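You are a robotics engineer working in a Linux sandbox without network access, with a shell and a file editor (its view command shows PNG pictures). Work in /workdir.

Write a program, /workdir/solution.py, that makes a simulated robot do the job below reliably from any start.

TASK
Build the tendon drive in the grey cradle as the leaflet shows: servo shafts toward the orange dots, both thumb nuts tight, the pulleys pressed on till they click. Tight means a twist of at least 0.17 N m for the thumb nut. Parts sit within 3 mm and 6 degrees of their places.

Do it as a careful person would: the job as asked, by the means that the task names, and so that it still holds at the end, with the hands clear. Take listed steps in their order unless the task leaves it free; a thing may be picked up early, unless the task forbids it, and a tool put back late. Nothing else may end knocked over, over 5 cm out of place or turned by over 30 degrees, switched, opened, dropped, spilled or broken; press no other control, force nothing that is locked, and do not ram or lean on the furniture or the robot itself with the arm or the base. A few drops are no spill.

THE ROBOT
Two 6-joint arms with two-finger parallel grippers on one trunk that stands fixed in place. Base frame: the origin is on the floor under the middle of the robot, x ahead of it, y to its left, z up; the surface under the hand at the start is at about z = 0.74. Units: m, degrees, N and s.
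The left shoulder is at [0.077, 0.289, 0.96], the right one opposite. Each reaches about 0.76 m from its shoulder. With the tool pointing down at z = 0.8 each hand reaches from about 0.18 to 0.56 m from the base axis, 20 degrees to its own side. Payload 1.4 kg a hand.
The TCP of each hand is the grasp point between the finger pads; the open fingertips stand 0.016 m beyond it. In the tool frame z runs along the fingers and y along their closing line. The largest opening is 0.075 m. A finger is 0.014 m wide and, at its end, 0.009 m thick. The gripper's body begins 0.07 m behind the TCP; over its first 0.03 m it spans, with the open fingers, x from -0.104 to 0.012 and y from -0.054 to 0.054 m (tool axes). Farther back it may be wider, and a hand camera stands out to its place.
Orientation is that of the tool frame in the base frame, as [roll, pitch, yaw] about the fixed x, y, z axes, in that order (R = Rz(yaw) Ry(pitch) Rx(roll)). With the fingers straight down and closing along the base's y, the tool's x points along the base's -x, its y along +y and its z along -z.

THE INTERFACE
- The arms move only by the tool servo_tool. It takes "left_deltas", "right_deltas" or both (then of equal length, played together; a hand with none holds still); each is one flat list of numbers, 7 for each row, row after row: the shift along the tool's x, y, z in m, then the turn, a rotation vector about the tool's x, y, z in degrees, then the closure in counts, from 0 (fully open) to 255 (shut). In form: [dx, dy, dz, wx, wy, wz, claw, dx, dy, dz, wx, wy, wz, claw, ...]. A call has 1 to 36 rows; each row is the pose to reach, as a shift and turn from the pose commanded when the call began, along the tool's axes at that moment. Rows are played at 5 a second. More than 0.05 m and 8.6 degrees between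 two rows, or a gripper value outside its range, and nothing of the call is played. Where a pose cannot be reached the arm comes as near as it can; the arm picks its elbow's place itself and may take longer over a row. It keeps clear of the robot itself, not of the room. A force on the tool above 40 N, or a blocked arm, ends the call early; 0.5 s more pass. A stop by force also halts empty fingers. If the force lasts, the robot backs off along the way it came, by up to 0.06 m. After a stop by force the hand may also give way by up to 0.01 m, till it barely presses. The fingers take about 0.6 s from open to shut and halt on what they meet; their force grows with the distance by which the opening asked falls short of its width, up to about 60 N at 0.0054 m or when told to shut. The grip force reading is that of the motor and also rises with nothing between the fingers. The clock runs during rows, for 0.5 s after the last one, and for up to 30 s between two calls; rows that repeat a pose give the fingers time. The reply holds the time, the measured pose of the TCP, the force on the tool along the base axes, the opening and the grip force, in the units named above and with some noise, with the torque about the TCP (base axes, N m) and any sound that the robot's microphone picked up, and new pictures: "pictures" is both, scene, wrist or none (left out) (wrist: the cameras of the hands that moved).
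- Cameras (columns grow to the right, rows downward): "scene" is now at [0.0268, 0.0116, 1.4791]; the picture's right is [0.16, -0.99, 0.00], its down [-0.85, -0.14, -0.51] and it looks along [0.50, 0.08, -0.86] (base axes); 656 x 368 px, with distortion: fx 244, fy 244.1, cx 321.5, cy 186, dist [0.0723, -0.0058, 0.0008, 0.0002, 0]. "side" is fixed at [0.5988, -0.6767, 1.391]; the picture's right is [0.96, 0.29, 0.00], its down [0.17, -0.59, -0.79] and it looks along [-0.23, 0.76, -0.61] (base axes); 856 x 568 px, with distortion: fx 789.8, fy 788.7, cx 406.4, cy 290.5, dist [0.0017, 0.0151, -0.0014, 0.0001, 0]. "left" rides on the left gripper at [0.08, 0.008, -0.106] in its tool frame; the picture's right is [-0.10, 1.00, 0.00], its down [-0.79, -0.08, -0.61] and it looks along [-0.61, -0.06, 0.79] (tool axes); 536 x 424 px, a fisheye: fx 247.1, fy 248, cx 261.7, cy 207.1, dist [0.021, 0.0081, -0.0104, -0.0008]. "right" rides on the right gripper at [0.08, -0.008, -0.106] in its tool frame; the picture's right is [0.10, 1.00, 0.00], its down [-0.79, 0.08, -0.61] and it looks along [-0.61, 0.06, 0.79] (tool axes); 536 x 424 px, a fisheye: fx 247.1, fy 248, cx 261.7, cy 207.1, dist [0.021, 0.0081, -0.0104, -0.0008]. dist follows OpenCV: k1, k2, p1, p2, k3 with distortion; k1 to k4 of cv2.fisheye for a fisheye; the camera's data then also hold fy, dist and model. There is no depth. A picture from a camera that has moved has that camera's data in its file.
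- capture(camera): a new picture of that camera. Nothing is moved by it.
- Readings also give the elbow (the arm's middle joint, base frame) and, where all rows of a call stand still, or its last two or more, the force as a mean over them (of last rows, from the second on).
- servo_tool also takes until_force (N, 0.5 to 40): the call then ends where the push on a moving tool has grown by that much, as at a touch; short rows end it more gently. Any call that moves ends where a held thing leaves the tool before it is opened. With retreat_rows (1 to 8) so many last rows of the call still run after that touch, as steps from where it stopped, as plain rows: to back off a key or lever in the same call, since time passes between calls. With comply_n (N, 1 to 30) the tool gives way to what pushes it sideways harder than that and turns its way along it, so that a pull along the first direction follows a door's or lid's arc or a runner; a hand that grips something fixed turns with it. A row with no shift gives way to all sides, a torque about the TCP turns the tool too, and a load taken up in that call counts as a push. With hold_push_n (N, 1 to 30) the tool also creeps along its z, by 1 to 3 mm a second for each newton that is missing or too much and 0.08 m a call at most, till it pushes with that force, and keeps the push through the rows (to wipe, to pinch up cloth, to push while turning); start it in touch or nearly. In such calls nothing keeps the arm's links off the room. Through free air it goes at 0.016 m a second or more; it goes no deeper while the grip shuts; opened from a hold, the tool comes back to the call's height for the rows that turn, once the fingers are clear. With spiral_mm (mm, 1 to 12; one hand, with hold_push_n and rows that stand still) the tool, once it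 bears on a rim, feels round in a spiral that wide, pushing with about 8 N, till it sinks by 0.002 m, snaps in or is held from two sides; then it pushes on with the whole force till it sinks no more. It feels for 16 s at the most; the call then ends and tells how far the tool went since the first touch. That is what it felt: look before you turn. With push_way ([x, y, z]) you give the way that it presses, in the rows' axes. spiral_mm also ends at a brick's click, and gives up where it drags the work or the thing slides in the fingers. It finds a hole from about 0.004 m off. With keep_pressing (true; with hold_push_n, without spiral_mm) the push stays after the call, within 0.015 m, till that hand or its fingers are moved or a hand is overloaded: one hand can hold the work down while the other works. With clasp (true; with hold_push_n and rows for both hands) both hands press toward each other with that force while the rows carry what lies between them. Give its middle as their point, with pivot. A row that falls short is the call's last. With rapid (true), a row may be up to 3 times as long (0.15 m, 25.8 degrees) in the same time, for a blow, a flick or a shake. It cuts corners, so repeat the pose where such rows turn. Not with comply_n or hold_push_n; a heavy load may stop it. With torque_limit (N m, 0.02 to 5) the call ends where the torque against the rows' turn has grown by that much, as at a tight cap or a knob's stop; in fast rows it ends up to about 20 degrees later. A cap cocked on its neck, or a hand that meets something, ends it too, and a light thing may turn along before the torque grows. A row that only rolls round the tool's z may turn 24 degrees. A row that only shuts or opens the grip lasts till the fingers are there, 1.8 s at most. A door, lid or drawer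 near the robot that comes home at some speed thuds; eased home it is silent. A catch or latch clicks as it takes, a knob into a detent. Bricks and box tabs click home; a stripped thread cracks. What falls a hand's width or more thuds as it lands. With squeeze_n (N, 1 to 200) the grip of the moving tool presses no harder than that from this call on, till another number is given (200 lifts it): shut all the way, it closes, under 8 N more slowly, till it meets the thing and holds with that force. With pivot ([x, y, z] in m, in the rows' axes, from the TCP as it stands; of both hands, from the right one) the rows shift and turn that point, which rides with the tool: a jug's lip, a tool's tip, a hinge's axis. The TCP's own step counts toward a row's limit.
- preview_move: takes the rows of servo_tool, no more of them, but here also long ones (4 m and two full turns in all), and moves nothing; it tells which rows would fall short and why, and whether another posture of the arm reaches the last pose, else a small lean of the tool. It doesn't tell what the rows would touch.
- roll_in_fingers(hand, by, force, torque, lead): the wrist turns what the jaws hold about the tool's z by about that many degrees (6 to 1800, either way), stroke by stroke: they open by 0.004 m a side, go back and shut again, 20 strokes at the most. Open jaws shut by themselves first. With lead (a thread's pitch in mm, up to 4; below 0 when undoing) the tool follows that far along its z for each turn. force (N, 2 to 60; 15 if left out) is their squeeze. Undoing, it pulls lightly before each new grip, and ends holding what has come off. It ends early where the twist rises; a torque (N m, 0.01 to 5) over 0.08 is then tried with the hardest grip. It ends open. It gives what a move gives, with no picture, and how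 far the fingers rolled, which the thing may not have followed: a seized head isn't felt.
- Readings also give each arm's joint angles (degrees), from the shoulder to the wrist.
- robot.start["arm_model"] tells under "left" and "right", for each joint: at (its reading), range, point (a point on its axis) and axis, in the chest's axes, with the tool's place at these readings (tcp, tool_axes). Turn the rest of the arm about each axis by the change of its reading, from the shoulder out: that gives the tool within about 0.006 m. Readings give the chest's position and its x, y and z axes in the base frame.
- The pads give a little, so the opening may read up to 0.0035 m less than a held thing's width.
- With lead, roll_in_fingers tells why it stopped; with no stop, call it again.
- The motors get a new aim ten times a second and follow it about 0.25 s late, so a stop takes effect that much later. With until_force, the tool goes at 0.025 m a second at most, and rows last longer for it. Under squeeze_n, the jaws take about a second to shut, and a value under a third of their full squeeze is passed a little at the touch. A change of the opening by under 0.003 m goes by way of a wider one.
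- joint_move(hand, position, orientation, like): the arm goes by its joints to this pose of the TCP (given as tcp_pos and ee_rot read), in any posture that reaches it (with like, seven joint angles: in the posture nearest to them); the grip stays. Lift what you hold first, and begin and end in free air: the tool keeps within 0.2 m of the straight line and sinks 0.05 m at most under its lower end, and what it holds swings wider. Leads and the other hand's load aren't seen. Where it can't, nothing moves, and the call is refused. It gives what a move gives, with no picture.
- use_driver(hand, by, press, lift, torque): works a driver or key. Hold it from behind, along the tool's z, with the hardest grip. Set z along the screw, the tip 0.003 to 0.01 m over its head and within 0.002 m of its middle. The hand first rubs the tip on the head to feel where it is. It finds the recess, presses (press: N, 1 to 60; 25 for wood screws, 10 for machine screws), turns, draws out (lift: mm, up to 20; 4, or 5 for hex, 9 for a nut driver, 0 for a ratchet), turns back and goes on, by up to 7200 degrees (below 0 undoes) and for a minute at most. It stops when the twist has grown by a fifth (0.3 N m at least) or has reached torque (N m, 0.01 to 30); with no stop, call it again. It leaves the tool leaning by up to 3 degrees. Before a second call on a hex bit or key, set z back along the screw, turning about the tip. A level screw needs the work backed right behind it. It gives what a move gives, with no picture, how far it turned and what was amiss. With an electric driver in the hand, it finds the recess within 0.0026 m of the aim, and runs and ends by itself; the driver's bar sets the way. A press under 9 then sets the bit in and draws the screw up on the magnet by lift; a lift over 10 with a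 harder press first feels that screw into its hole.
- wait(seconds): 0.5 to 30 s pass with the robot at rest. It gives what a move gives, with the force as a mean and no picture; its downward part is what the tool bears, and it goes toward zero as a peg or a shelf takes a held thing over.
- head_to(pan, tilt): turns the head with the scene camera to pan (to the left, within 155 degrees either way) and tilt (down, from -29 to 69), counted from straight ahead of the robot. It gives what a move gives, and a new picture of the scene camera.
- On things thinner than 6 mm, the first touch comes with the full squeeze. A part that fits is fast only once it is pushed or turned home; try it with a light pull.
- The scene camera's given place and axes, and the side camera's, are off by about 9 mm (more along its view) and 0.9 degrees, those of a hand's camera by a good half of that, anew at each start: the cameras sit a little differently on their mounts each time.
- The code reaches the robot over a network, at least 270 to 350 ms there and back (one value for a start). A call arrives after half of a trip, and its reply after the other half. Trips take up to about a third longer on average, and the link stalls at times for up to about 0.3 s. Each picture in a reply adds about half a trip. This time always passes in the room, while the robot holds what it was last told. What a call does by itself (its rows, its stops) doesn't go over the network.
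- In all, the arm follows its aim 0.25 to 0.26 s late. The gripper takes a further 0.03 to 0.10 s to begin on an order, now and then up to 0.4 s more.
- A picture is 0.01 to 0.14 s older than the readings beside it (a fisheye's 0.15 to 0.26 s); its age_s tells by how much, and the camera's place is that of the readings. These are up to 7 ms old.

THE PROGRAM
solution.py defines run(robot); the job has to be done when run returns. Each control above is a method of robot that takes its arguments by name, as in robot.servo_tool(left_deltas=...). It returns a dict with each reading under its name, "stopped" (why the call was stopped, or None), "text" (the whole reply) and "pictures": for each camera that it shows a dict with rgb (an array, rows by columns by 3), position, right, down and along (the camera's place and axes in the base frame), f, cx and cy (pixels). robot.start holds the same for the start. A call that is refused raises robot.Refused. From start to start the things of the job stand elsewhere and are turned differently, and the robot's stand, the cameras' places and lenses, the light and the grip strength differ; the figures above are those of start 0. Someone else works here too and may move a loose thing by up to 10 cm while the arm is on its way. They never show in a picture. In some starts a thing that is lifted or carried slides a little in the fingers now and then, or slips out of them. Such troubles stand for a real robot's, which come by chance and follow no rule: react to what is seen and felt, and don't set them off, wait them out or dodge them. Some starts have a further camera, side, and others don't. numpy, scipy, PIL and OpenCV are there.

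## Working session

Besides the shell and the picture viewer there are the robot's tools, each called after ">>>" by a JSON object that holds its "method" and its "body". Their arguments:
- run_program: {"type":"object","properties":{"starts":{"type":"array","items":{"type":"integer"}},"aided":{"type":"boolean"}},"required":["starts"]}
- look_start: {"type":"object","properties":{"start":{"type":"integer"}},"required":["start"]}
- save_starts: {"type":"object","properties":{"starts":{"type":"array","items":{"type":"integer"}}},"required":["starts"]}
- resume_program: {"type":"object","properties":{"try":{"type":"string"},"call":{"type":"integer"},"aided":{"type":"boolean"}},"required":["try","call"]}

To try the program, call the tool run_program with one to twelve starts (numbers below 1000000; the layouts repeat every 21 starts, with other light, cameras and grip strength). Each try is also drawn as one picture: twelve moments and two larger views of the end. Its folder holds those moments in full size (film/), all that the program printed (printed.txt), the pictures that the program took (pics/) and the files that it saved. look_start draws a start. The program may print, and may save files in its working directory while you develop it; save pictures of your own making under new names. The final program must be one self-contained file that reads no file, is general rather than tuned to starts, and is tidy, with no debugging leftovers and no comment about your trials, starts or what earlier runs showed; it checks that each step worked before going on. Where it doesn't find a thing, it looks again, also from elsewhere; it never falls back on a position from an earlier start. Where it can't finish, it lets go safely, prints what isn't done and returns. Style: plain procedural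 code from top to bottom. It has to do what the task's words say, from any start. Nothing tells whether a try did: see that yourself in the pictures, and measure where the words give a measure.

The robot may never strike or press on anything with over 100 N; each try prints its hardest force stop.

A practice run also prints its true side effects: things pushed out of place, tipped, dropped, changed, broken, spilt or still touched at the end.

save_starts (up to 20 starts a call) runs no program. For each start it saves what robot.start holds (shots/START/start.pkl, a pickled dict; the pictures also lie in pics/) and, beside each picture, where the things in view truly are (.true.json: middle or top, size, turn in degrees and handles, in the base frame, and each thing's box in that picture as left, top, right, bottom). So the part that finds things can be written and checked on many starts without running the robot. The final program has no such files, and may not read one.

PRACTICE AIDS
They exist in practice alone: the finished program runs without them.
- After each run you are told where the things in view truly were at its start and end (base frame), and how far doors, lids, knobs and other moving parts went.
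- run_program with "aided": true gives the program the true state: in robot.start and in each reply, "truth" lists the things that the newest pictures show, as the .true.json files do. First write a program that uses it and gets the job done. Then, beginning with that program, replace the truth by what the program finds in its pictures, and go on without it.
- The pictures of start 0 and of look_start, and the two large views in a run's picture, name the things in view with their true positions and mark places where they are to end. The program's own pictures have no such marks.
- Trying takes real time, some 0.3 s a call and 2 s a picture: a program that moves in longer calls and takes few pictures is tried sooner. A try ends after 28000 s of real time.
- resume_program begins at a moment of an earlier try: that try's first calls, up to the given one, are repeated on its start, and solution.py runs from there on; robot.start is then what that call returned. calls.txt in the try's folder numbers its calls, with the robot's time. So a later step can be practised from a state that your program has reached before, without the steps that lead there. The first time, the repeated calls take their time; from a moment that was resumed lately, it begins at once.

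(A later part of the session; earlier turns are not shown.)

View /workdir/tmp/a.png

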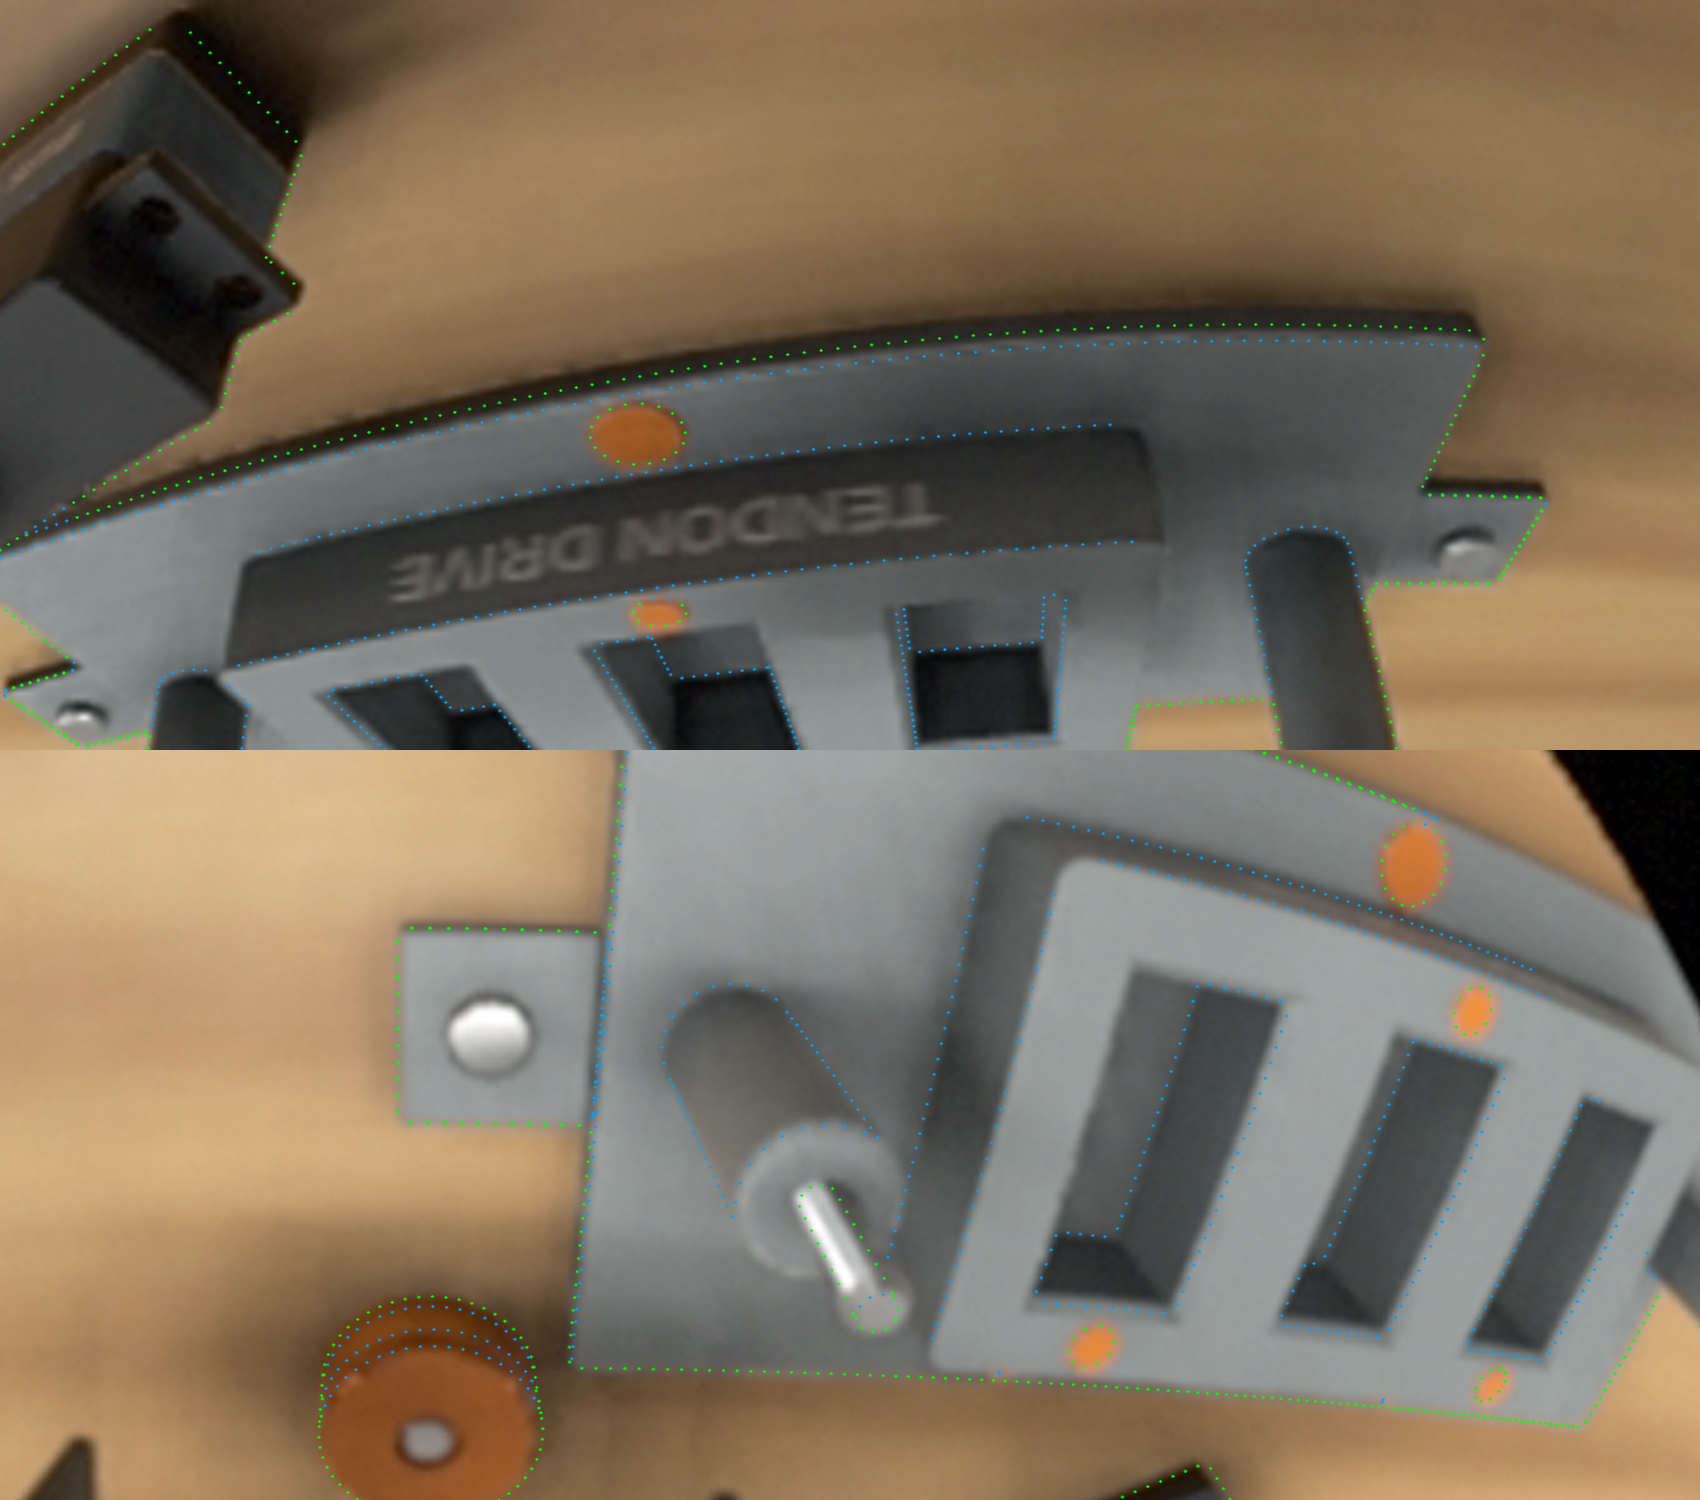

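```bash
cd /workdir; ls -la . dev tmp runs; cat dev/base.py dev/exp_lib.py dev/e1.py
```

```text
.:
total 40
drwxr-xr-x  8 agent agent 4096 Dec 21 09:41 .
drwxr-xr-x 22 root  root  4096 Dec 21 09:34 ..
drwxr-xr-x  2 agent agent 4096 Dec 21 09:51 dev
drwxr-xr-x  2 agent agent 4096 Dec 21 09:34 pics
drwxr-xr-x  4 agent agent 4096 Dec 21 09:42 runs
drwxr-xr-x 23 agent agent 4096 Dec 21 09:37 shots
-rw-r--r--  1 agent agent 7156 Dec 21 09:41 solution.py
drwxr-xr-x  3 agent agent 4096 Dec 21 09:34 start0
drwxr-xr-x  2 agent agent 4096 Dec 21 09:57 tmp

dev:
total 52
drwxr-xr-x 2 agent agent 4096 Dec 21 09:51 .
drwxr-xr-x 8 agent agent 4096 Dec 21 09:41 ..
-rw-r--r-- 1 agent agent 3240 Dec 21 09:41 base.py
-rw-r--r-- 1 agent agent 4357 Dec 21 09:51 bundle.py
-rw-r--r-- 1 agent agent 2252 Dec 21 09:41 e1.py
-rw-r--r-- 1 agent agent 1664 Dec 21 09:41 exp_lib.py
-rw-r--r-- 1 agent agent 1845 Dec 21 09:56 models.py
-rw-r--r-- 1 agent agent 1121 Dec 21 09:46 tools.py
-rw-r--r-- 1 agent agent 9608 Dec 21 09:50 vis.py
-rw-r--r-- 1 agent agent 3946 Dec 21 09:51 vtools.py

runs:
total 16
drwxr-xr-x 4 agent agent 4096 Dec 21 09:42 .
drwxr-xr-x 8 agent agent 4096 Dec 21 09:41 ..
drwxr-xr-x 3 agent agent 4096 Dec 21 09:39 003_start8
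drwxr-xr-x 4 agent agent 4096 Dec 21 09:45 004_start0

tmp:
total 268124
drwxr-xr-x 2 agent agent     4096 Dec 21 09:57 .
drwxr-xr-x 8 agent agent     4096 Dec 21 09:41 ..
-rw-r--r-- 1 agent agent  1512591 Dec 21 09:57 a.png
-rw-r--r-- 1 agent agent  2329253 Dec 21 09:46 b.png
-rw-r--r-- 1 agent agent 81889997 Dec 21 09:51 b0.pkl
-rw-r--r-- 1 agent agent 82370554 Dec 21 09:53 b1.pkl
-rw-r--r-- 1 agent agent 82369299 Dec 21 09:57 b2.pkl
-rw-r--r-- 1 agent agent     3558 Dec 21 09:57 cradles.pkl
-rw-r--r-- 1 agent agent   837449 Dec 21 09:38 crop.png
-rw-r--r-- 1 agent agent     2494 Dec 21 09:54 fing.pkl
-rw-r--r-- 1 agent agent     1341 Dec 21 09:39 kin0.py
-rw-r--r-- 1 agent agent   849301 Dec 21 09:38 leaf.png
-rw-r--r-- 1 agent agent  4394365 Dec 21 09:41 ortho.png
-rw-r--r-- 1 agent agent  2583686 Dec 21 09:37 scene0.png
-rw-r--r-- 1 agent agent   855757 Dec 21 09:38 scene18.png
-rw-r--r-- 1 agent agent  2605692 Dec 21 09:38 scene9.png
-rw-r--r-- 1 agent agent  3391172 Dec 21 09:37 side0.png
-rw-r--r-- 1 agent agent  3370946 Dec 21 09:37 side12.png
-rw-r--r-- 1 agent agent  1707543 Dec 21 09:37 side18.png
-rw-r--r-- 1 agent agent  3418035 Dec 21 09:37 side6.png
-rw-r--r-- 1 agent agent     1340 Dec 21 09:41 t1.py
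-rw-r--r-- 1 agent agent      365 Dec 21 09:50 t2.py
-rw-r--r-- 1 agent agent      818 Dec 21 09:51 t3.py
-rw-r--r-- 1 agent agent     1261 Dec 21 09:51 t4.py
-rw-r--r-- 1 agent agent      681 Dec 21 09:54 t5.py
-rw-r--r-- 1 agent agent     2982 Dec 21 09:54 t6.py
-rw-r--r-- 1 agent agent      558 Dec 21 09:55 t7.py
-rw-r--r-- 1 agent agent     1708 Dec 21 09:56 t8.py
import numpy as np
import cv2
from scipy.spatial.transform import Rotation

UP = np.array([0.0, 0.0, 1.0])
SIDE = {"left": 1.0, "right": -1.0}
LOW = np.array([-148.0, -88.0, 2.0, -88.0, 2.0, -118.0])
HIGH = np.array([173.0, 118.0, 175.0, 88.0, 178.0, 118.0])


def rot(vector):
    return cv2.Rodrigues(np.asarray(vector, float))[0]


def rotvec(matrix):
    return Rotation.from_matrix(matrix[:3, :3]).as_rotvec()


def frame(position=(0, 0, 0), turn=np.eye(3)):
    pose = np.eye(4)
    pose[:3, :3] = turn
    pose[:3, 3] = position
    return pose


def inv(pose):
    return frame(-pose[:3, :3].T @ pose[:3, 3], pose[:3, :3].T)


def carry(pose, points):
    return np.asarray(points) @ pose[:3, :3].T + pose[:3, 3]


def yawed(degrees):
    return rot(UP * np.radians(degrees))


def tool_turn(heading, tilt, roll=0.0):
    """Fingers down, the camera behind them as seen along heading, leaning ahead by tilt."""
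    return yawed(heading) @ rot([np.radians(roll), 0, 0]) @ rot([0, -np.radians(tilt), 0]) @ np.diag([-1.0, 1.0, -1.0])


def joints_for(hand, pose):
    s = SIDE[hand]
    x, z = pose[:3, 0], pose[:3, 2]
    wrist = pose[:3, 3] - 0.044 * x - 0.1663 * z - [0.06, 0.3 * s, 0.96]
    swing = np.arctan2(wrist[1], wrist[0])
    out = np.array([np.cos(swing), np.sin(swing), 0.0])
    across = np.array([-out[1], out[0], 0.0])
    u = np.cross(z, across)
    u /= np.linalg.norm(u) + 1e-12
    bend = wrist - 0.074 * np.cross(across, u)
    r, h = bend @ out - 0.02, bend[2]
    span = np.hypot(r, h)
    upper, fore = 0.264, 0.25224
    elbow = np.arccos(np.clip((span ** 2 - upper ** 2 - fore ** 2) / (2 * upper * fore), -1, 1))
    shoulder = np.arctan2(r, h) - np.arctan2(fore * np.sin(elbow), upper + fore * np.cos(elbow))
    q2, q3 = np.degrees(shoulder), np.degrees(elbow) + 13.76
    q4 = np.degrees(np.arctan2(-u[2], u @ out)) - q2 - q3 + 180
    q5 = 90 + s * np.degrees(np.arcsin(np.clip(z @ across, -1, 1)))
    q6 = -s * np.degrees(np.arctan2(np.cross(-u, x) @ z, -u @ x))
    return np.array([-s * np.degrees(swing), q2, q3, q4, q5, q6]), upper + fore - span


def read_pose(reply, hand):
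    return frame(reply[hand + "_tcp_pos"], Rotation.from_euler("xyz", reply[hand + "_ee_rot"], degrees=True).as_matrix())


def camera_pose(picture):
    axes = np.column_stack([picture["right"], picture["down"], picture["along"]])
    return frame(picture["position"], Rotation.from_matrix(axes).as_matrix())


def project(lens, points):
    """Pixels of points given in the camera's axes."""
    x, y, z = points[..., 0], points[..., 1], points[..., 2]
    k = lens["dist"]
    if lens["model"] == "fisheye":
        r = np.hypot(x, y) + 1e-12
        a = np.arctan2(r, z)
        b = np.minimum(a * a, 1.7)
        scale = a * (1 + b * (k[0] + b * (k[1] + b * (k[2] + b * k[3])))) / r
        u, v = x * scale, y * scale
    else:
        z = np.maximum(z, 1e-6)
        x, y = x / z, y / z
        b = x * x + y * y
        c = np.minimum(b, 4.0)
        scale = 1 + c * (k[0] + c * (k[1] + c * k[4]))
        u = x * scale + 2 * k[2] * x * y + k[3] * (b + 2 * x * x)
        v = y * scale + k[2] * (b + 2 * y * y) + 2 * k[3] * x * y
    return np.stack([lens["f"] * u + lens["cx"], lens["fy"] * v + lens["cy"]], -1)

import pickle, time
LOG = []
S = {}


def call(robot, name, tag="", **kw):
    t = time.time()
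    r = getattr(robot, name)(**kw)
    LOG.append(dict(name=name, tag=tag, kw=kw, cmd={h: S["cmd"][h].copy() for h in SIDE}, reply=r, real=time.time() - t))
    if "left_tcp_pos" in r:
        S["last"] = r
    return r


def begin(robot):
    S["last"] = robot.start
    S["cmd"] = {h: read_pose(robot.start, h) for h in SIDE}
    S["claw"] = {h: 0 for h in SIDE}
    LOG.append(dict(name="start", tag="start", kw={}, cmd={h: S["cmd"][h].copy() for h in SIDE}, reply=robot.start, real=0))


def finish():
    pickle.dump(LOG, open("log.pkl", "wb"))


def go(robot, hand, goal, claw=None, step=0.03, hold=1, tag="", **kw):
    a = S["cmd"][hand]
    d = inv(a) @ goal
    w = np.degrees(rotvec(d))
    n = int(max(1, np.ceil(np.linalg.norm(d[:3, 3]) / step), np.ceil(np.linalg.norm(w) / 7)))
    if claw is not None:
        S["claw"][hand] = claw
    rows = []
    for k in list(range(1, n + 1)) + [n] * hold:
        rows += list(d[:3, 3] * k / n) + list(w * k / n) + [S["claw"][hand]]
    S["cmd"][hand] = goal.copy()
    r = call(robot, "servo_tool", tag, **{hand + "_deltas": [float(v) for v in rows]}, **kw)
    e = inv(goal) @ read_pose(r, hand)
    print(tag, hand, "t", r["time_s"], "real %.1f" % LOG[-1]["real"], "err", np.round((read_pose(r, hand) - goal)[:3, 3] * 1000, 1), np.round(np.degrees(rotvec(e)), 1), "F", r[hand + "_wrist_force"], "T", r[hand + "_torque"], "gap", r[hand + "_finger_gap"], r[hand + "_grip_force"], r["stopped"])
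    return r


def P(x, y, z, heading=0, tilt=0, roll=0):
    return frame([x, y, z], tool_turn(heading, tilt, roll))

def run(robot):
    begin(robot)
    try:
        go(robot, "right", P(0.22, -0.36, 1.02), tag="park")
        go(robot, "left", P(0.20, 0.30, 1.02), tag="park")
        r = call(robot, "head_to", "head", pan=0, tilt=56)
        print(r["text"])
        r = go(robot, "left", P(0.36, 0.10, 0.95, 0, 20), tag="survey", pictures="both")
        print(r["text"])
        for i, p in enumerate([P(0.43, 0.03, 0.88), P(0.47, 0.03, 0.83), P(0.51, 0.03, 0.83), P(0.49, 0.03, 0.83, 0, -20), P(0.43, 0.03, 0.83, 0, 20), P(0.45, 0.08, 0.83, 30, 0),
                  P(0.43, -0.02, 0.83, -90, 0), P(0.43, 0.06, 0.83, -90, 0), P(0.44, -0.02, 0.83, -45, 0), P(0.43, 0.05, 0.83, 80, 0)]):
            go(robot, "left", p, tag="cradle%d" % i, hold=2, pictures="wrist")
        call(robot, "capture", "side", camera="side")
        go(robot, "left", P(0.45, 0.1, 0.86), tag="up")
        for claw in (0, 80, 160, 255):
            go(robot, "left", P(0.45, 0.1, 0.86), claw=claw, tag="claw%d" % claw, hold=5, pictures="wrist")
        call(robot, "capture", "side", camera="side")
        for axis in range(3):
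            for d in (1, 2, 3, 4, 5, 6, 8, 6, 5, 4, 3, 2, 1, 0):
                p = np.array([0.45, 0.1, 0.86]); p[axis] += d / 1000
                go(robot, "left", P(*p), tag="step%d_%d" % (axis, d))
        go(robot, "left", P(0.375, 0.268, 0.86), claw=0, tag="over")
        for i, p in enumerate([P(0.375, 0.268, 0.82), P(0.375, 0.268, 0.82, -63), P(0.375, 0.268, 0.82, 27), P(0.375, 0.268, 0.80, -63)]):
            go(robot, "left", p, tag="servo%d" % i, hold=2, pictures="wrist")
        go(robot, "left", P(0.22, 0.30, 1.0), tag="park")
        go(robot, "right", P(0.383, -0.167, 0.85), tag="over", hold=2, pictures="wrist")
        go(robot, "right", P(0.383, -0.167, 0.785), tag="nut", hold=2, pictures="wrist")
        go(robot, "right", P(0.487, -0.118, 0.82), tag="over", hold=2, pictures="wrist")
        go(robot, "right", P(0.487, -0.118, 0.785, 0, 10), tag="pulley", hold=2, pictures="wrist")
        go(robot, "right", P(0.487, -0.118, 0.86), tag="over")
        go(robot, "right", P(0.58, 0.0, 0.84, 30, 30), tag="plate", hold=2, pictures="wrist")
        call(robot, "capture", "side", camera="side")
    finally:
        finish()
```

```bash
cd /workdir; cat dev/vis.py dev/models.py dev/vtools.py dev/bundle.py dev/tools.py
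```

```text
# ---------------------------------------------------------------- shapes

WOOD, GREY, ORANGE, WHITE, BLACK, BRASS, STEEL, HIDDEN = range(8)
TINTS = np.array([[165, 120, 70], [113, 118, 116], [205, 100, 35], [205, 205, 198], [30, 29, 28], [160, 128, 42], [170, 170, 168], [30, 29, 28]], float)


def box(x, y, z, paint=HIDDEN, holes=(), corner=0.0):
    """A box between the given bounds in mm; edges are left out within `corner` of its upright edges."""
    return {"lo": np.array([x[0], y[0], z[0]]) / 1e3, "hi": np.array([x[1], y[1], z[1]]) / 1e3,
            "round": False, "paint": paint, "holes": holes, "corner": corner / 1e3}


def rod(x, y, radius, z, paint=HIDDEN, holes=()):
    return dict(box((x - radius, x + radius), (y - radius, y + radius), z, paint, holes), round=True)


def span(shape, eye, rays):
    """Where the rays enter and leave a shape, and the axes of the faces that they cross there."""
    a, b = (shape["lo"] - eye) / rays, (shape["hi"] - eye) / rays
    near, far = np.minimum(a, b), np.maximum(a, b)
    if shape["round"]:
        off = eye[:2] - (shape["lo"][:2] + shape["hi"][:2]) / 2
        flat, toward = (rays[:, :2] ** 2).sum(1), rays[:, :2] @ off
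        square = toward ** 2 - flat * (off @ off - (shape["hi"][0] - shape["lo"][0]) ** 2 / 4)
        root = np.sqrt(np.maximum(square, 0))
        near[:, :2] = ((-toward - root) / flat)[:, None]
        far[:, :2] = np.where(square > 0, (root - toward) / flat, -1.0)[:, None]
    return near.max(1), far.min(1), near.argmax(1), far.argmin(1)


def cast(bodies, eye, rays):
    """Depth, paint and face (2 is level) of what each ray meets first; the table lies behind all."""
    depth, paint, face = np.full(len(rays), 9.0), np.full(len(rays), WOOD), np.full(len(rays), 2)
    for body in bodies:
        pose = body["pose"]
        origin, ways = (eye - pose[:3, 3]) @ pose[:3, :3], rays @ pose[:3, :3] + 1e-12
        bounds = {"lo": np.min([s["lo"] for s in body["shapes"]], 0), "hi": np.max([s["hi"] for s in body["shapes"]], 0), "round": False}
        enter, leave, _, _ = span(bounds, origin, ways)
        some = np.flatnonzero((enter < leave) & (leave > 0))
        if not len(some):
            continue
        ways = ways[some]
        for shape in body["shapes"]:
            enter, leave, axis, _ = span(shape, origin, ways)
            for hole in shape["holes"]:
                begin, end, _, wall = span(hole, origin, ways)
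                through = (begin <= enter) & (enter < end)
                enter, axis = np.where(through, end, enter), np.where(through, wall, axis)
            hit = (enter < leave) & (enter > 0) & (enter < depth[some])
            depth[some[hit]], paint[some[hit]], face[some[hit]] = enter[hit], shape["paint"], axis[hit]
    return depth, paint, face


def outline(shapes, eye, step):
    """Points on the shapes' edges and on their outlines as seen from eye, with the edges' directions."""
    points, ways = [], []

    def line(a, b, margin):
        length = np.linalg.norm(b - a)
        count = int((length - 2 * margin) / step)
        if count > 0:
            share = (margin + (np.arange(count) + 0.5) / count * (length - 2 * margin)) / length
            points.append(a + share[:, None] * (b - a))
            ways.append(np.tile((b - a) / length, (count, 1)))

    for solid in shapes:
        for shape in (solid, *solid["holes"]):
            lo, hi = shape["lo"], shape["hi"]
            levels = max(lo[2], solid["lo"][2]), min(hi[2], solid["hi"][2])
            if shape["round"]:
                middle, radius = (lo + hi) / 2, (hi[0] - lo[0]) / 2
                angles = np.linspace(0, 2 * np.pi, max(10, int(2 * np.pi * radius / step)), endpoint=False)
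                for z in levels if levels[1] - levels[0] > 0.0006 else levels[1:]:
                    points.append(np.column_stack([middle[0] + radius * np.cos(angles), middle[1] + radius * np.sin(angles), np.full(len(angles), z)]))
                    ways.append(np.column_stack([-np.sin(angles), np.cos(angles), 0 * angles]))
                off = eye[:2] - middle[:2]
                spread = np.arccos(min(1.0, radius / (np.linalg.norm(off) + 1e-9)))
                posts = [middle[:2] + radius * np.array([np.cos(a), np.sin(a)]) for a in np.arctan2(off[1], off[0]) + np.array([-spread, spread])]
            else:
                posts = [np.array(p) for p in ((lo[0], lo[1]), (hi[0], lo[1]), (hi[0], hi[1]), (lo[0], hi[1]))]
                for z in levels:
                    for k in range(4):
                        line(np.append(posts[k - 1], z), np.append(posts[k], z), shape["corner"] + 0.0005)
            if shape is solid and shape["corner"] < 0.001:
                for post in posts:
                    line(np.append(post, levels[0]), np.append(post, levels[1]), 0.0003)
    return np.vstack(points), np.vstack(ways)


# ---------------------------------------------------------------- fitting shapes to a picture

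def contrast_table():
    """For each pair of paints, the mix of red, green and blue that rises by about one from the first to the second."""
    table = np.zeros((8, 8, 3))
    for a in range(7):
        for b in range(7):
            one, other = TINTS[a], TINTS[b]
            mix = other / np.linalg.norm(other) - one / np.linalg.norm(one)
            if BLACK in (a, b) or np.linalg.norm(mix) < 0.04:
                mix = other - one
            if a != b:
                table[a, b] = mix / (mix @ (other - one))
    return table


CONTRAST = contrast_table()


def edges_of(view, body, others, pixels=4.0):
    """The edges of a body that the camera should see: body points, normals in the picture, colour mixes, weights."""
    eye, pose, lens = view["pose"][:3, 3], body["pose"], view["lens"]
    own_eye = (eye - pose[:3, 3]) @ pose[:3, :3]
    own, ways = outline(body["shapes"], own_eye, pixels * np.linalg.norm(own_eye) / lens["f"])
    points, ways = carry(pose, own), ways @ pose[:3, :3].T
    to_camera = inv(view["pose"])
    spot = project(lens, carry(to_camera, points))
    keep = in_picture(view, spot) & (carry(to_camera, points)[:, 2] > 0.02)
    own, points, ways, spot = own[keep], points[keep], ways[keep], spot[keep]
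    reach = np.linalg.norm(points - eye, axis=1)
    rays = (points - eye) / reach[:, None]
    aside = np.cross(rays, ways)
    clear = np.linalg.norm(aside, axis=1)
    aside /= clear[:, None] + 1e-9
    along = project(lens, carry(to_camera, points + 1e-4 * ways)) - spot
    normal = along[:, ::-1] * [1, -1] / (np.linalg.norm(along, axis=1)[:, None] + 1e-12)
    normal *= np.sign(((project(lens, carry(to_camera, points + 1e-4 * aside)) - spot) * normal).sum(1))[:, None]
    fan = np.concatenate([rays + aside * k / lens["f"] for k in (0, -0.4, 0.4, -2.5, 2.5)])
    depth, paint, face = (v.reshape(5, -1) for v in cast([body] + others, eye, fan))
    keep = (depth[0] > reach - 0.0006) & (clear > 0.25) & (paint != HIDDEN).all(0) & (depth[1:3].min(0) < reach + 0.004)
    mix = CONTRAST[paint[1], paint[2]]
    weight = np.where((paint[1] == paint[3]) & (paint[2] == paint[4]), 1.0, 0.3)
    crease = (paint[1] == paint[2]) & ((face[1] == 2) != (face[2] == 2)) & (paint[1] != BLACK)
    mix[crease] = (np.where(face[2] == 2, 2.5, -2.5) / TINTS[paint[1]].sum(1))[crease, None]
    weight[crease] *= np.where((face[1] == face[3]) & (face[2] == face[4]), 0.6, 0.2)[crease]
    keep &= mix.any(1)
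    return own[keep], normal[keep], mix[keep], weight[keep]


def in_picture(view, spot, margin=5):
    rows, columns = view["rgb"].shape[:2]
    inside = (spot[:, 0] > margin) & (spot[:, 0] < columns - margin) & (spot[:, 1] > margin) & (spot[:, 1] < rows - margin)
    if view["lens"]["model"] == "fisheye":
        inside &= np.hypot(spot[:, 0] - view["lens"]["cx"], spot[:, 1] - view["lens"]["cy"]) < 1.06 * view["lens"]["f"] - margin
    return inside


def find_edges(view, spot, normal, mix, radius):
    """How far along its normal each edge really lies, and how strong it is there."""
    steps = np.arange(-radius - 1.5, radius + 1.6, 0.5)
    profile = 0
    for slide in (-1.0, 0.0, 1.0):
        at = (spot + slide * normal[:, ::-1] * [1, -1])[:, None] + steps[:, None] * normal[:, None]
        profile = profile + cv2.remap(view["rgb"], at.astype(np.float32), None, cv2.INTER_LINEAR, borderMode=cv2.BORDER_REPLICATE) / 3
    level = np.einsum("nkc,nc->nk", profile, mix)
    rise = (level[:, 4:] + level[:, 3:-1] - level[:, 1:-3] - level[:, :-4]) / 2
    left, middle, right, steps = rise[:, :-2], rise[:, 1:-1], rise[:, 2:], steps[3:-3]
    peaks = np.where((middle >= left) & (middle > right) & (middle > 0), middle, 0)
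    best = (np.minimum(peaks, 0.5) * np.exp(-0.8 * (steps / radius) ** 2)).argmax(1)
    n = np.arange(len(spot))
    left, middle, right = left[n, best], middle[n, best], right[n, best]
    return steps[best] + 0.25 * np.clip((right - left) / (2 * middle - left - right + 1e-9), -1, 1), peaks[n, best]


def nudged(pose, about, step):
    """The pose shifted by step[:3] and turned by step[3:], both in the frame `about`."""
    return about @ frame(step[:3], rot(step[3:])) @ inv(about) @ pose


def slopes(view, points, normal, about):
    """How each edge moves along its normal in the picture when its point is nudged in the frame `about`."""
    to_camera = inv(view["pose"])
    spot = project(view["lens"], carry(to_camera, points))
    pull = np.column_stack([((project(view["lens"], carry(to_camera, points + 1e-5 * axis)) - spot) * normal).sum(1) / 1e-5 for axis in about[:3, :3].T])
    return np.hstack([pull, np.cross(carry(inv(about), points), pull)])
SK=3.0
def cradle_shapes(p):
    pockets=[box((-p['pl'],p['pl']),(y-p['pw'],y+p['pw']),(p['floor'],40)) for y in (-p['pitch'],0,p['pitch'])]
    S=[box((-p['bw'],p['bw']),(-p['bl'],p['bl']),(SK,p['bh']),GREY),
       box((-p['kw'],p['kw']),(-p['kl'],p['kl']),(p['bh'],p['kh']),GREY,pockets,corner=3)]
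    for s in (-1,1):
        S+=[box((-p['tw'],p['tw']),sorted((s*p['bl'],s*p['tl'])),(SK,p['th']),GREY),
            rod(0,s*p['sy'],p['postr'],(p['bh'],p['posth']),GREY),rod(0,s*p['sy'],p['studr'],(p['posth'],p['studh']),STEEL)]
    for s,y in ((1,-1),(-1,0),(1,1)):
        S+=[rod(s*p['d1x'],y*p['pitch'],p['d1r'],(p['bh'],p['bh']+0.3),ORANGE),rod(s*p['d2x'],y*p['pitch'],p['d2r'],(p['kh'],p['kh']+0.3),ORANGE)]
    return S
CR=dict(pl=21.07,pw=11.02,floor=6,pitch=38,bw=45.4,bl=99.7,bh=6,kw=31,kl=60,kh=24,tw=11.7,tl=122,th=4,sy=85.2,postr=7.7,posth=42.2,studr=2,studh=59.5,d1x=38.5,d1r=5.7,d2x=26.2,d2r=3.2)
def servo_shapes(p):
    return [box((-p['l'],p['l']),(-p['w'],p['w']),(SK,p['h']),BLACK),box((-p['el'],p['el']),(-p['ew'],p['ew']),(p['e0'],p['e1']),BLACK),
            rod(p['sx'],0,p['br'],(p['h'],p['bh']),BLACK),rod(p['sx'],0,p['sr'],(p['bh'],p['sh']),BRASS)]
SV=dict(l=19.6,w=10,h=37.5,el=27,ew=9.2,e0=28.4,e1=30.1,sx=10.3,br=5.5,bh=43,sr=2.6,sh=50)
def plate_shapes(p):
    holes=[rod(s*p['hx'],y*p['pitch'],p['hr'],(-1,9)) for s,y in ((1,-1),(-1,0),(1,1))]+[rod(0,s*p['sy'],p['sr'],(-1,9)) for s in (-1,1)]
    return [box((-p['w'],p['w']),(-p['l'],p['l']),(0,p['h']),WHITE,holes,corner=7)]
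PL=dict(w=23,l=98,h=5,hx=10,pitch=38,hr=7,sy=85,sr=3.2)
def pulley_shapes(p):
    return [rod(0,0,p['r'],(SK,p['f0']),ORANGE),rod(0,0,p['gr'],(p['f0'],p['f1']),ORANGE),rod(0,0,p['r'],(p['f1'],p['h']),ORANGE)]
PU=dict(r=14,h=14,f0=5,f1=10,gr=10)
def nut_shapes(p):
    return [rod(0,0,p['r'],(SK,p['h']),BRASS)]
NU=dict(r=12.5,h=13)
from tools import *
exec(open('/workdir/dev/base.py').read()+open('/workdir/dev/vis.py').read()+open('/workdir/dev/models.py').read())
def mkview(p):
    rgb=p['rgb'].astype(np.float32)
    r,g,b=rgb.transpose(2,0,1)
    m=(r>1.15*g)&(r<1.75*g)&(g>1.2*b)&(r>70)
    gain=TINTS[0]/np.median(rgb[m],0)
    return dict(rgb=(rgb*gain).astype(np.float32),raw=p['rgb'],lens={k:p[k] for k in ('f','fy','cx','cy','dist','model')},pose=camera_pose(p))
def overlay(view,bodies,others=(),scale=3,crop=None,g=0.7,pixels=2.5):
    im=cv2.resize(gam(view['raw'],g),None,fx=scale,fy=scale,interpolation=cv2.INTER_CUBIC)
    allp=[]
    for b in bodies:
        own,n,mix,w=edges_of(view,b,[o for o in list(bodies)+list(others) if o is not b],pixels)
        uv=project(view['lens'],carry(inv(view['pose'])@b['pose'],own));allp.append(uv)
        for (u,v),ww in zip((uv+0.5)*scale-0.5,w): cv2.circle(im,(int(u*16),int(v*16)),14,(0,255,0) if ww>0.9 else (0,160,255),-1,cv2.LINE_AA,4)
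    if crop is not None:
        allp=np.vstack(allp);c=((allp.min(0)+allp.max(0))/2*scale).astype(int) if len(allp) else np.array([0,0])
        x=int(np.clip(c[0]-crop[0]//2,0,im.shape[1]-crop[0]));y=int(np.clip(c[1]-crop[1]//2,0,im.shape[0]-crop[1]))
        im=im[y:y+crop[1],x:x+crop[0]]
    return im
def coarse(view,body,others,R=30,step=2):
    own,n,mix,w=edges_of(view,body,others,5)
    uv=project(view['lens'],carry(inv(view['pose'])@body['pose'],own))
    sm=cv2.GaussianBlur(view['rgb'],(0,0),1.5);gy,gx=np.gradient(sm,axis=(0,1))
    sh=np.stack(np.meshgrid(np.arange(-R,R+1,step),np.arange(-R,R+1,step)),-1).reshape(-1,2)
    at=(uv[:,None]+sh[None]).astype(np.float32)
    r=np.einsum('nkc,nc->nk',cv2.remap(gx,at,None,1),mix*n[:,:1])+np.einsum('nkc,nc->nk',cv2.remap(gy,at,None,1),mix*n[:,1:])
    sc=w@np.clip(r,-0.03,0.12)/w.sum();s=sh[sc.argmax()]
    return s,sc.max(),own,n
def fitcam(view,bodies,others=(),radii=(8,6,4,3,2,2),sig=np.r_[[0.02]*3,[0.1]*3],R=30):
    about=view['pose']@frame([0,0,0.13])
    if R:
        s,sc,own,n=coarse(view,bodies[0],list(bodies[1:])+list(others),R)
        J=-slopes(view,carry(bodies[0]['pose'],own),n,about)
        view['pose']=nudged(view['pose'],about,np.linalg.solve(J.T@J/len(J)+np.diag(1/sig**2),J.T@(n@s)/len(J)))
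    for rad in radii:
        Js,ds,ws=[],[],[]
        for b in bodies:
            own,n,mix,w=edges_of(view,b,[o for o in list(bodies)+list(others) if o is not b],3)
            if not len(own): continue
            pts=carry(b['pose'],own);uv=project(view['lens'],carry(inv(view['pose']),pts))
            d,st=find_edges(view,uv,n,mix,rad)
            Js.append(-slopes(view,pts,n,about));ds.append(d);ws.append(w*np.clip(st/0.25,0,1)**2)
        J=np.vstack(Js);d=np.concatenate(ds);w=np.concatenate(ws);x=np.zeros(6)
        for k in range(5):
            ww=w/(1+((d-J@x)/(rad/4))**2)
            x=np.linalg.solve(J.T@(J*ww[:,None])+np.diag(1/sig**2),J.T@(ww*d))
        view['pose']=nudged(view['pose'],about,x)
    e=d-J@x
    return np.sqrt((ww*e*e).sum()/ww.sum()),(w*(abs(e)<0.7)).sum()/len(w)
def fitbody(view,b,others=(),radii=(8,6,4,3,2,2),sig=np.array([0.03,0.03,1e-5,1e-5,1e-5,0.2]),R=30):
    if R:
        s,sc,own,n=coarse(view,b,list(others),R)
        J=slopes(view,carry(b['pose'],own),n,b['pose'])
        b['pose']=nudged(b['pose'],b['pose'],np.linalg.solve(J.T@J/len(J)+np.diag(1/sig**2),J.T@(n@s)/len(J)))
    for rad in radii:
        own,n,mix,w=edges_of(view,b,list(others),3)
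        pts=carry(b['pose'],own);uv=project(view['lens'],carry(inv(view['pose']),pts))
        d,st=find_edges(view,uv,n,mix,rad);J=slopes(view,pts,n,b['pose']);w=w*np.clip(st/0.25,0,1)**2;x=np.zeros(6)
        for k in range(5):
            ww=w/(1+((d-J@x)/(rad/4))**2)
            x=np.linalg.solve(J.T@(J*ww[:,None])+np.diag(1/sig**2),J.T@(ww*d))
        b['pose']=nudged(b['pose'],b['pose'],x)
    e=d-J@x
    return np.sqrt((ww*e*e).sum()/ww.sum()),(w*(abs(e)<0.7)).sum()/len(w)
from vtools import *
from scipy.spatial import cKDTree
KINDS={'cradle':(cradle_shapes,CR),'servo':(servo_shapes,SV),'clamp plate':(plate_shapes,PL),'tendon pulley':(pulley_shapes,PU),'thumb nut':(nut_shapes,NU)}
def truth_things(s):
    seen={}
    for f in glob.glob(f'/workdir/shots/{s}/pics/*.true.json'):
        for t in json.load(open(f))['things']: seen[(t['name'],tuple(t['centre']))]=t
    return [seen[k] for k in sorted(seen)]
def truth_body(t):
    yaw=t['yaw']+90
    z=t['foot_top_z'][0]
    if t['name']=='clamp plate': z=0.754
    b=dict(kind=t['name'],pose=frame([*t['centre'][:2],z],yawed(yaw)),shapes=KINDS[t['name']][0](KINDS[t['name']][1]))
    b['true']=b['pose'].copy()
    return b
def finger_mask(view_nominal_tool,gap):
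    g=gap*500
    S=[]
    for s in (-1,1):
        for z0,z1,x0,x1,t in ((8,19,-11,11,13),(-5,8,-16,13,17),(-25,-5,-27,14,22),(-45,-25,-50,16,32),(-72,-45,-106,18,40)):
            S.append(box((x0,x1),sorted((s*(g-3),s*(g+t))),(z0,z1)))
    S.append(box((-106,18),(-60,60),(-200,-66)))
    return dict(shapes=S,pose=view_nominal_tool)
def bundle(scenes,free,iters=4,rad=2.5,verbose=True):
    # scenes: list of (bodies, views)
    names=[(k,n) for k in free for n in free[k]]
    for it in range(iters):
        Hs=np.zeros((len(names),)*2);gs=np.zeros(len(names));keep=[];tot=[]
        for bodies,views in scenes:
            for b in bodies: b['shapes']=KINDS[b['kind']][0](KINDS[b['kind']][1])
            n=len(names)+3*len(bodies)+6*len(views);H=np.zeros((n,n));g=np.zeros(n)
            for vi,v in enumerate(views):
                about=v['pose']@frame([0,0,0.13]);v['about']=about
                for bi,b in enumerate(bodies):
                    oth=[o for o in bodies if o is not b]+([dict(v['mask'],pose=v['pose']@v['mask']['rel'])] if 'mask' in v else [])
                    own,nn,mix,w=edges_of(v,b,oth,3)
                    if len(own)<5: continue
                    pts=carry(b['pose'],own);tc=inv(v['pose']);uv=project(v['lens'],carry(tc,pts))
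                    d,st=find_edges(v,uv,nn,mix,rad);w=w*np.clip(st/0.25,0,1)**2/(1+(d/(rad/4))**2)
                    J=np.zeros((len(d),n))
                    o=len(names)+3*len(bodies)+6*vi;J[:,o:o+6]=-slopes(v,pts,nn,about)
                    Jb=slopes(v,pts,nn,b['pose']);o=len(names)+3*bi;J[:,o:o+3]=Jb[:,[0,1,5]]
                    eye=carry(inv(b['pose']),v['pose'][:3,3]);step=3*np.linalg.norm(eye)/v['lens']['f']
                    for pi,(k,nm) in enumerate(names):
                        if k!=b['kind']: continue
                        f,p=KINDS[k];o2,_=outline(f(dict(p,**{nm:p[nm]+0.001})),eye,step)
                        dd,ii=cKDTree(o2).query(own);dp=(o2[ii]-own)*(dd<1e-5)[:,None]/0.001
                        J[:,pi]=(Jb[:,:3]*dp).sum(1)
                    H+=J.T@(J*w[:,None]);g+=J.T@(w*d);tot.append([(w*d*d).sum(),w.sum()])
                o=len(names)+3*len(bodies)+6*vi;H[range(o,o+6),range(o,o+6)]+=1/np.r_[[0.02]*3,[0.1]*3]**2
            for bi,b in enumerate(bodies):
                o=len(names)+3*bi
                if 'true' in b:
                    e=inv(b['pose'])@b['true'];pw=np.array([1/0.0003**2,1/0.0003**2,1/0.02**2])*0.5
                    H[range(o,o+3),range(o,o+3)]+=pw;g[o:o+3]+=pw*np.r_[e[:2,3],rotvec(e)[2]]
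                else: H[range(o,o+3),range(o,o+3)]+=1e2
            m=len(names);A=np.linalg.solve(H[m:,m:],np.c_[H[m:,:m],g[m:]])
            Hs+=H[:m,:m]-H[:m,m:]@A[:,:m];gs+=g[:m]-H[:m,m:]@A[:,m];keep.append(A)
        x=np.linalg.solve(Hs+np.eye(len(names))*0.3,gs) if names else np.zeros(0)
        for (k,nm),dx in zip(names,x): KINDS[k][1][nm]+=dx
        for (bodies,views),A in zip(scenes,keep):
            y=A[:,-1]-A[:,:-1]@x
            for bi,b in enumerate(bodies): b['pose']=b['pose']@frame([*y[3*bi:3*bi+2],0],rot([0,0,y[3*bi+2]]));b['shapes']=KINDS[b['kind']][0](KINDS[b['kind']][1])
            for vi,v in enumerate(views): o=3*len(bodies)+6*vi;v['pose']=nudged(v['pose'],v['about'],y[o:o+6])
        t=np.sum(tot,0)
        if verbose: print(it,np.sqrt(t[0]/t[1]),t[1])
    if verbose:
        for k in free: print(k,{n:round(float(v),2) for n,v in KINDS[k][1].items()})
MOUNT={h:frame([0.0795,0.008*s,-0.1063],Rotation.from_matrix(np.array([[-0.098*s,0.995,0],[-0.787,-0.078*s,-0.612],[-0.609,-0.060*s,0.791]]).T).as_matrix()) for h,s in SIDE.items()}
import sys,pickle,glob,json,os
import numpy as np,cv2
from PIL import Image
np.set_printoptions(precision=4,suppress=True,linewidth=160)
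def load(run):
    d=sorted(glob.glob(f'/workdir/runs/{run}*'))[0]
    return pickle.load(open(d+'/log.pkl','rb'))
def sheet(ims,name,cols=3,scale=1.0,labels=None):
    ims=[cv2.resize(np.ascontiguousarray(i),None,fx=scale,fy=scale,interpolation=cv2.INTER_CUBIC if scale>=1 else cv2.INTER_AREA) for i in ims]
    h=max(i.shape[0] for i in ims);w=max(i.shape[1] for i in ims)
    rows=(len(ims)+cols-1)//cols
    W=np.zeros((rows*h,min(cols,len(ims))*w,3),np.uint8)
    for k,i in enumerate(ims):
        if i.ndim==2:i=np.dstack([i]*3)
        i=i.copy()
        if labels: cv2.putText(i,str(labels[k]),(4,16),0,0.5,(0,255,0),1,cv2.LINE_AA)
        W[k//cols*h:k//cols*h+i.shape[0],k%cols*w:k%cols*w+i.shape[1]]=i
    Image.fromarray(W).save(f'/workdir/tmp/{name}.png')
def pics(L,cams=('left','right')):
    return [(i,e['tag'],c,p) for i,e in enumerate(L) for c,p in e['reply'].get('pictures',{}).items() if c in cams]
def gam(im,g=0.6): return (255*(im/255.0)**g).astype(np.uint8)
```

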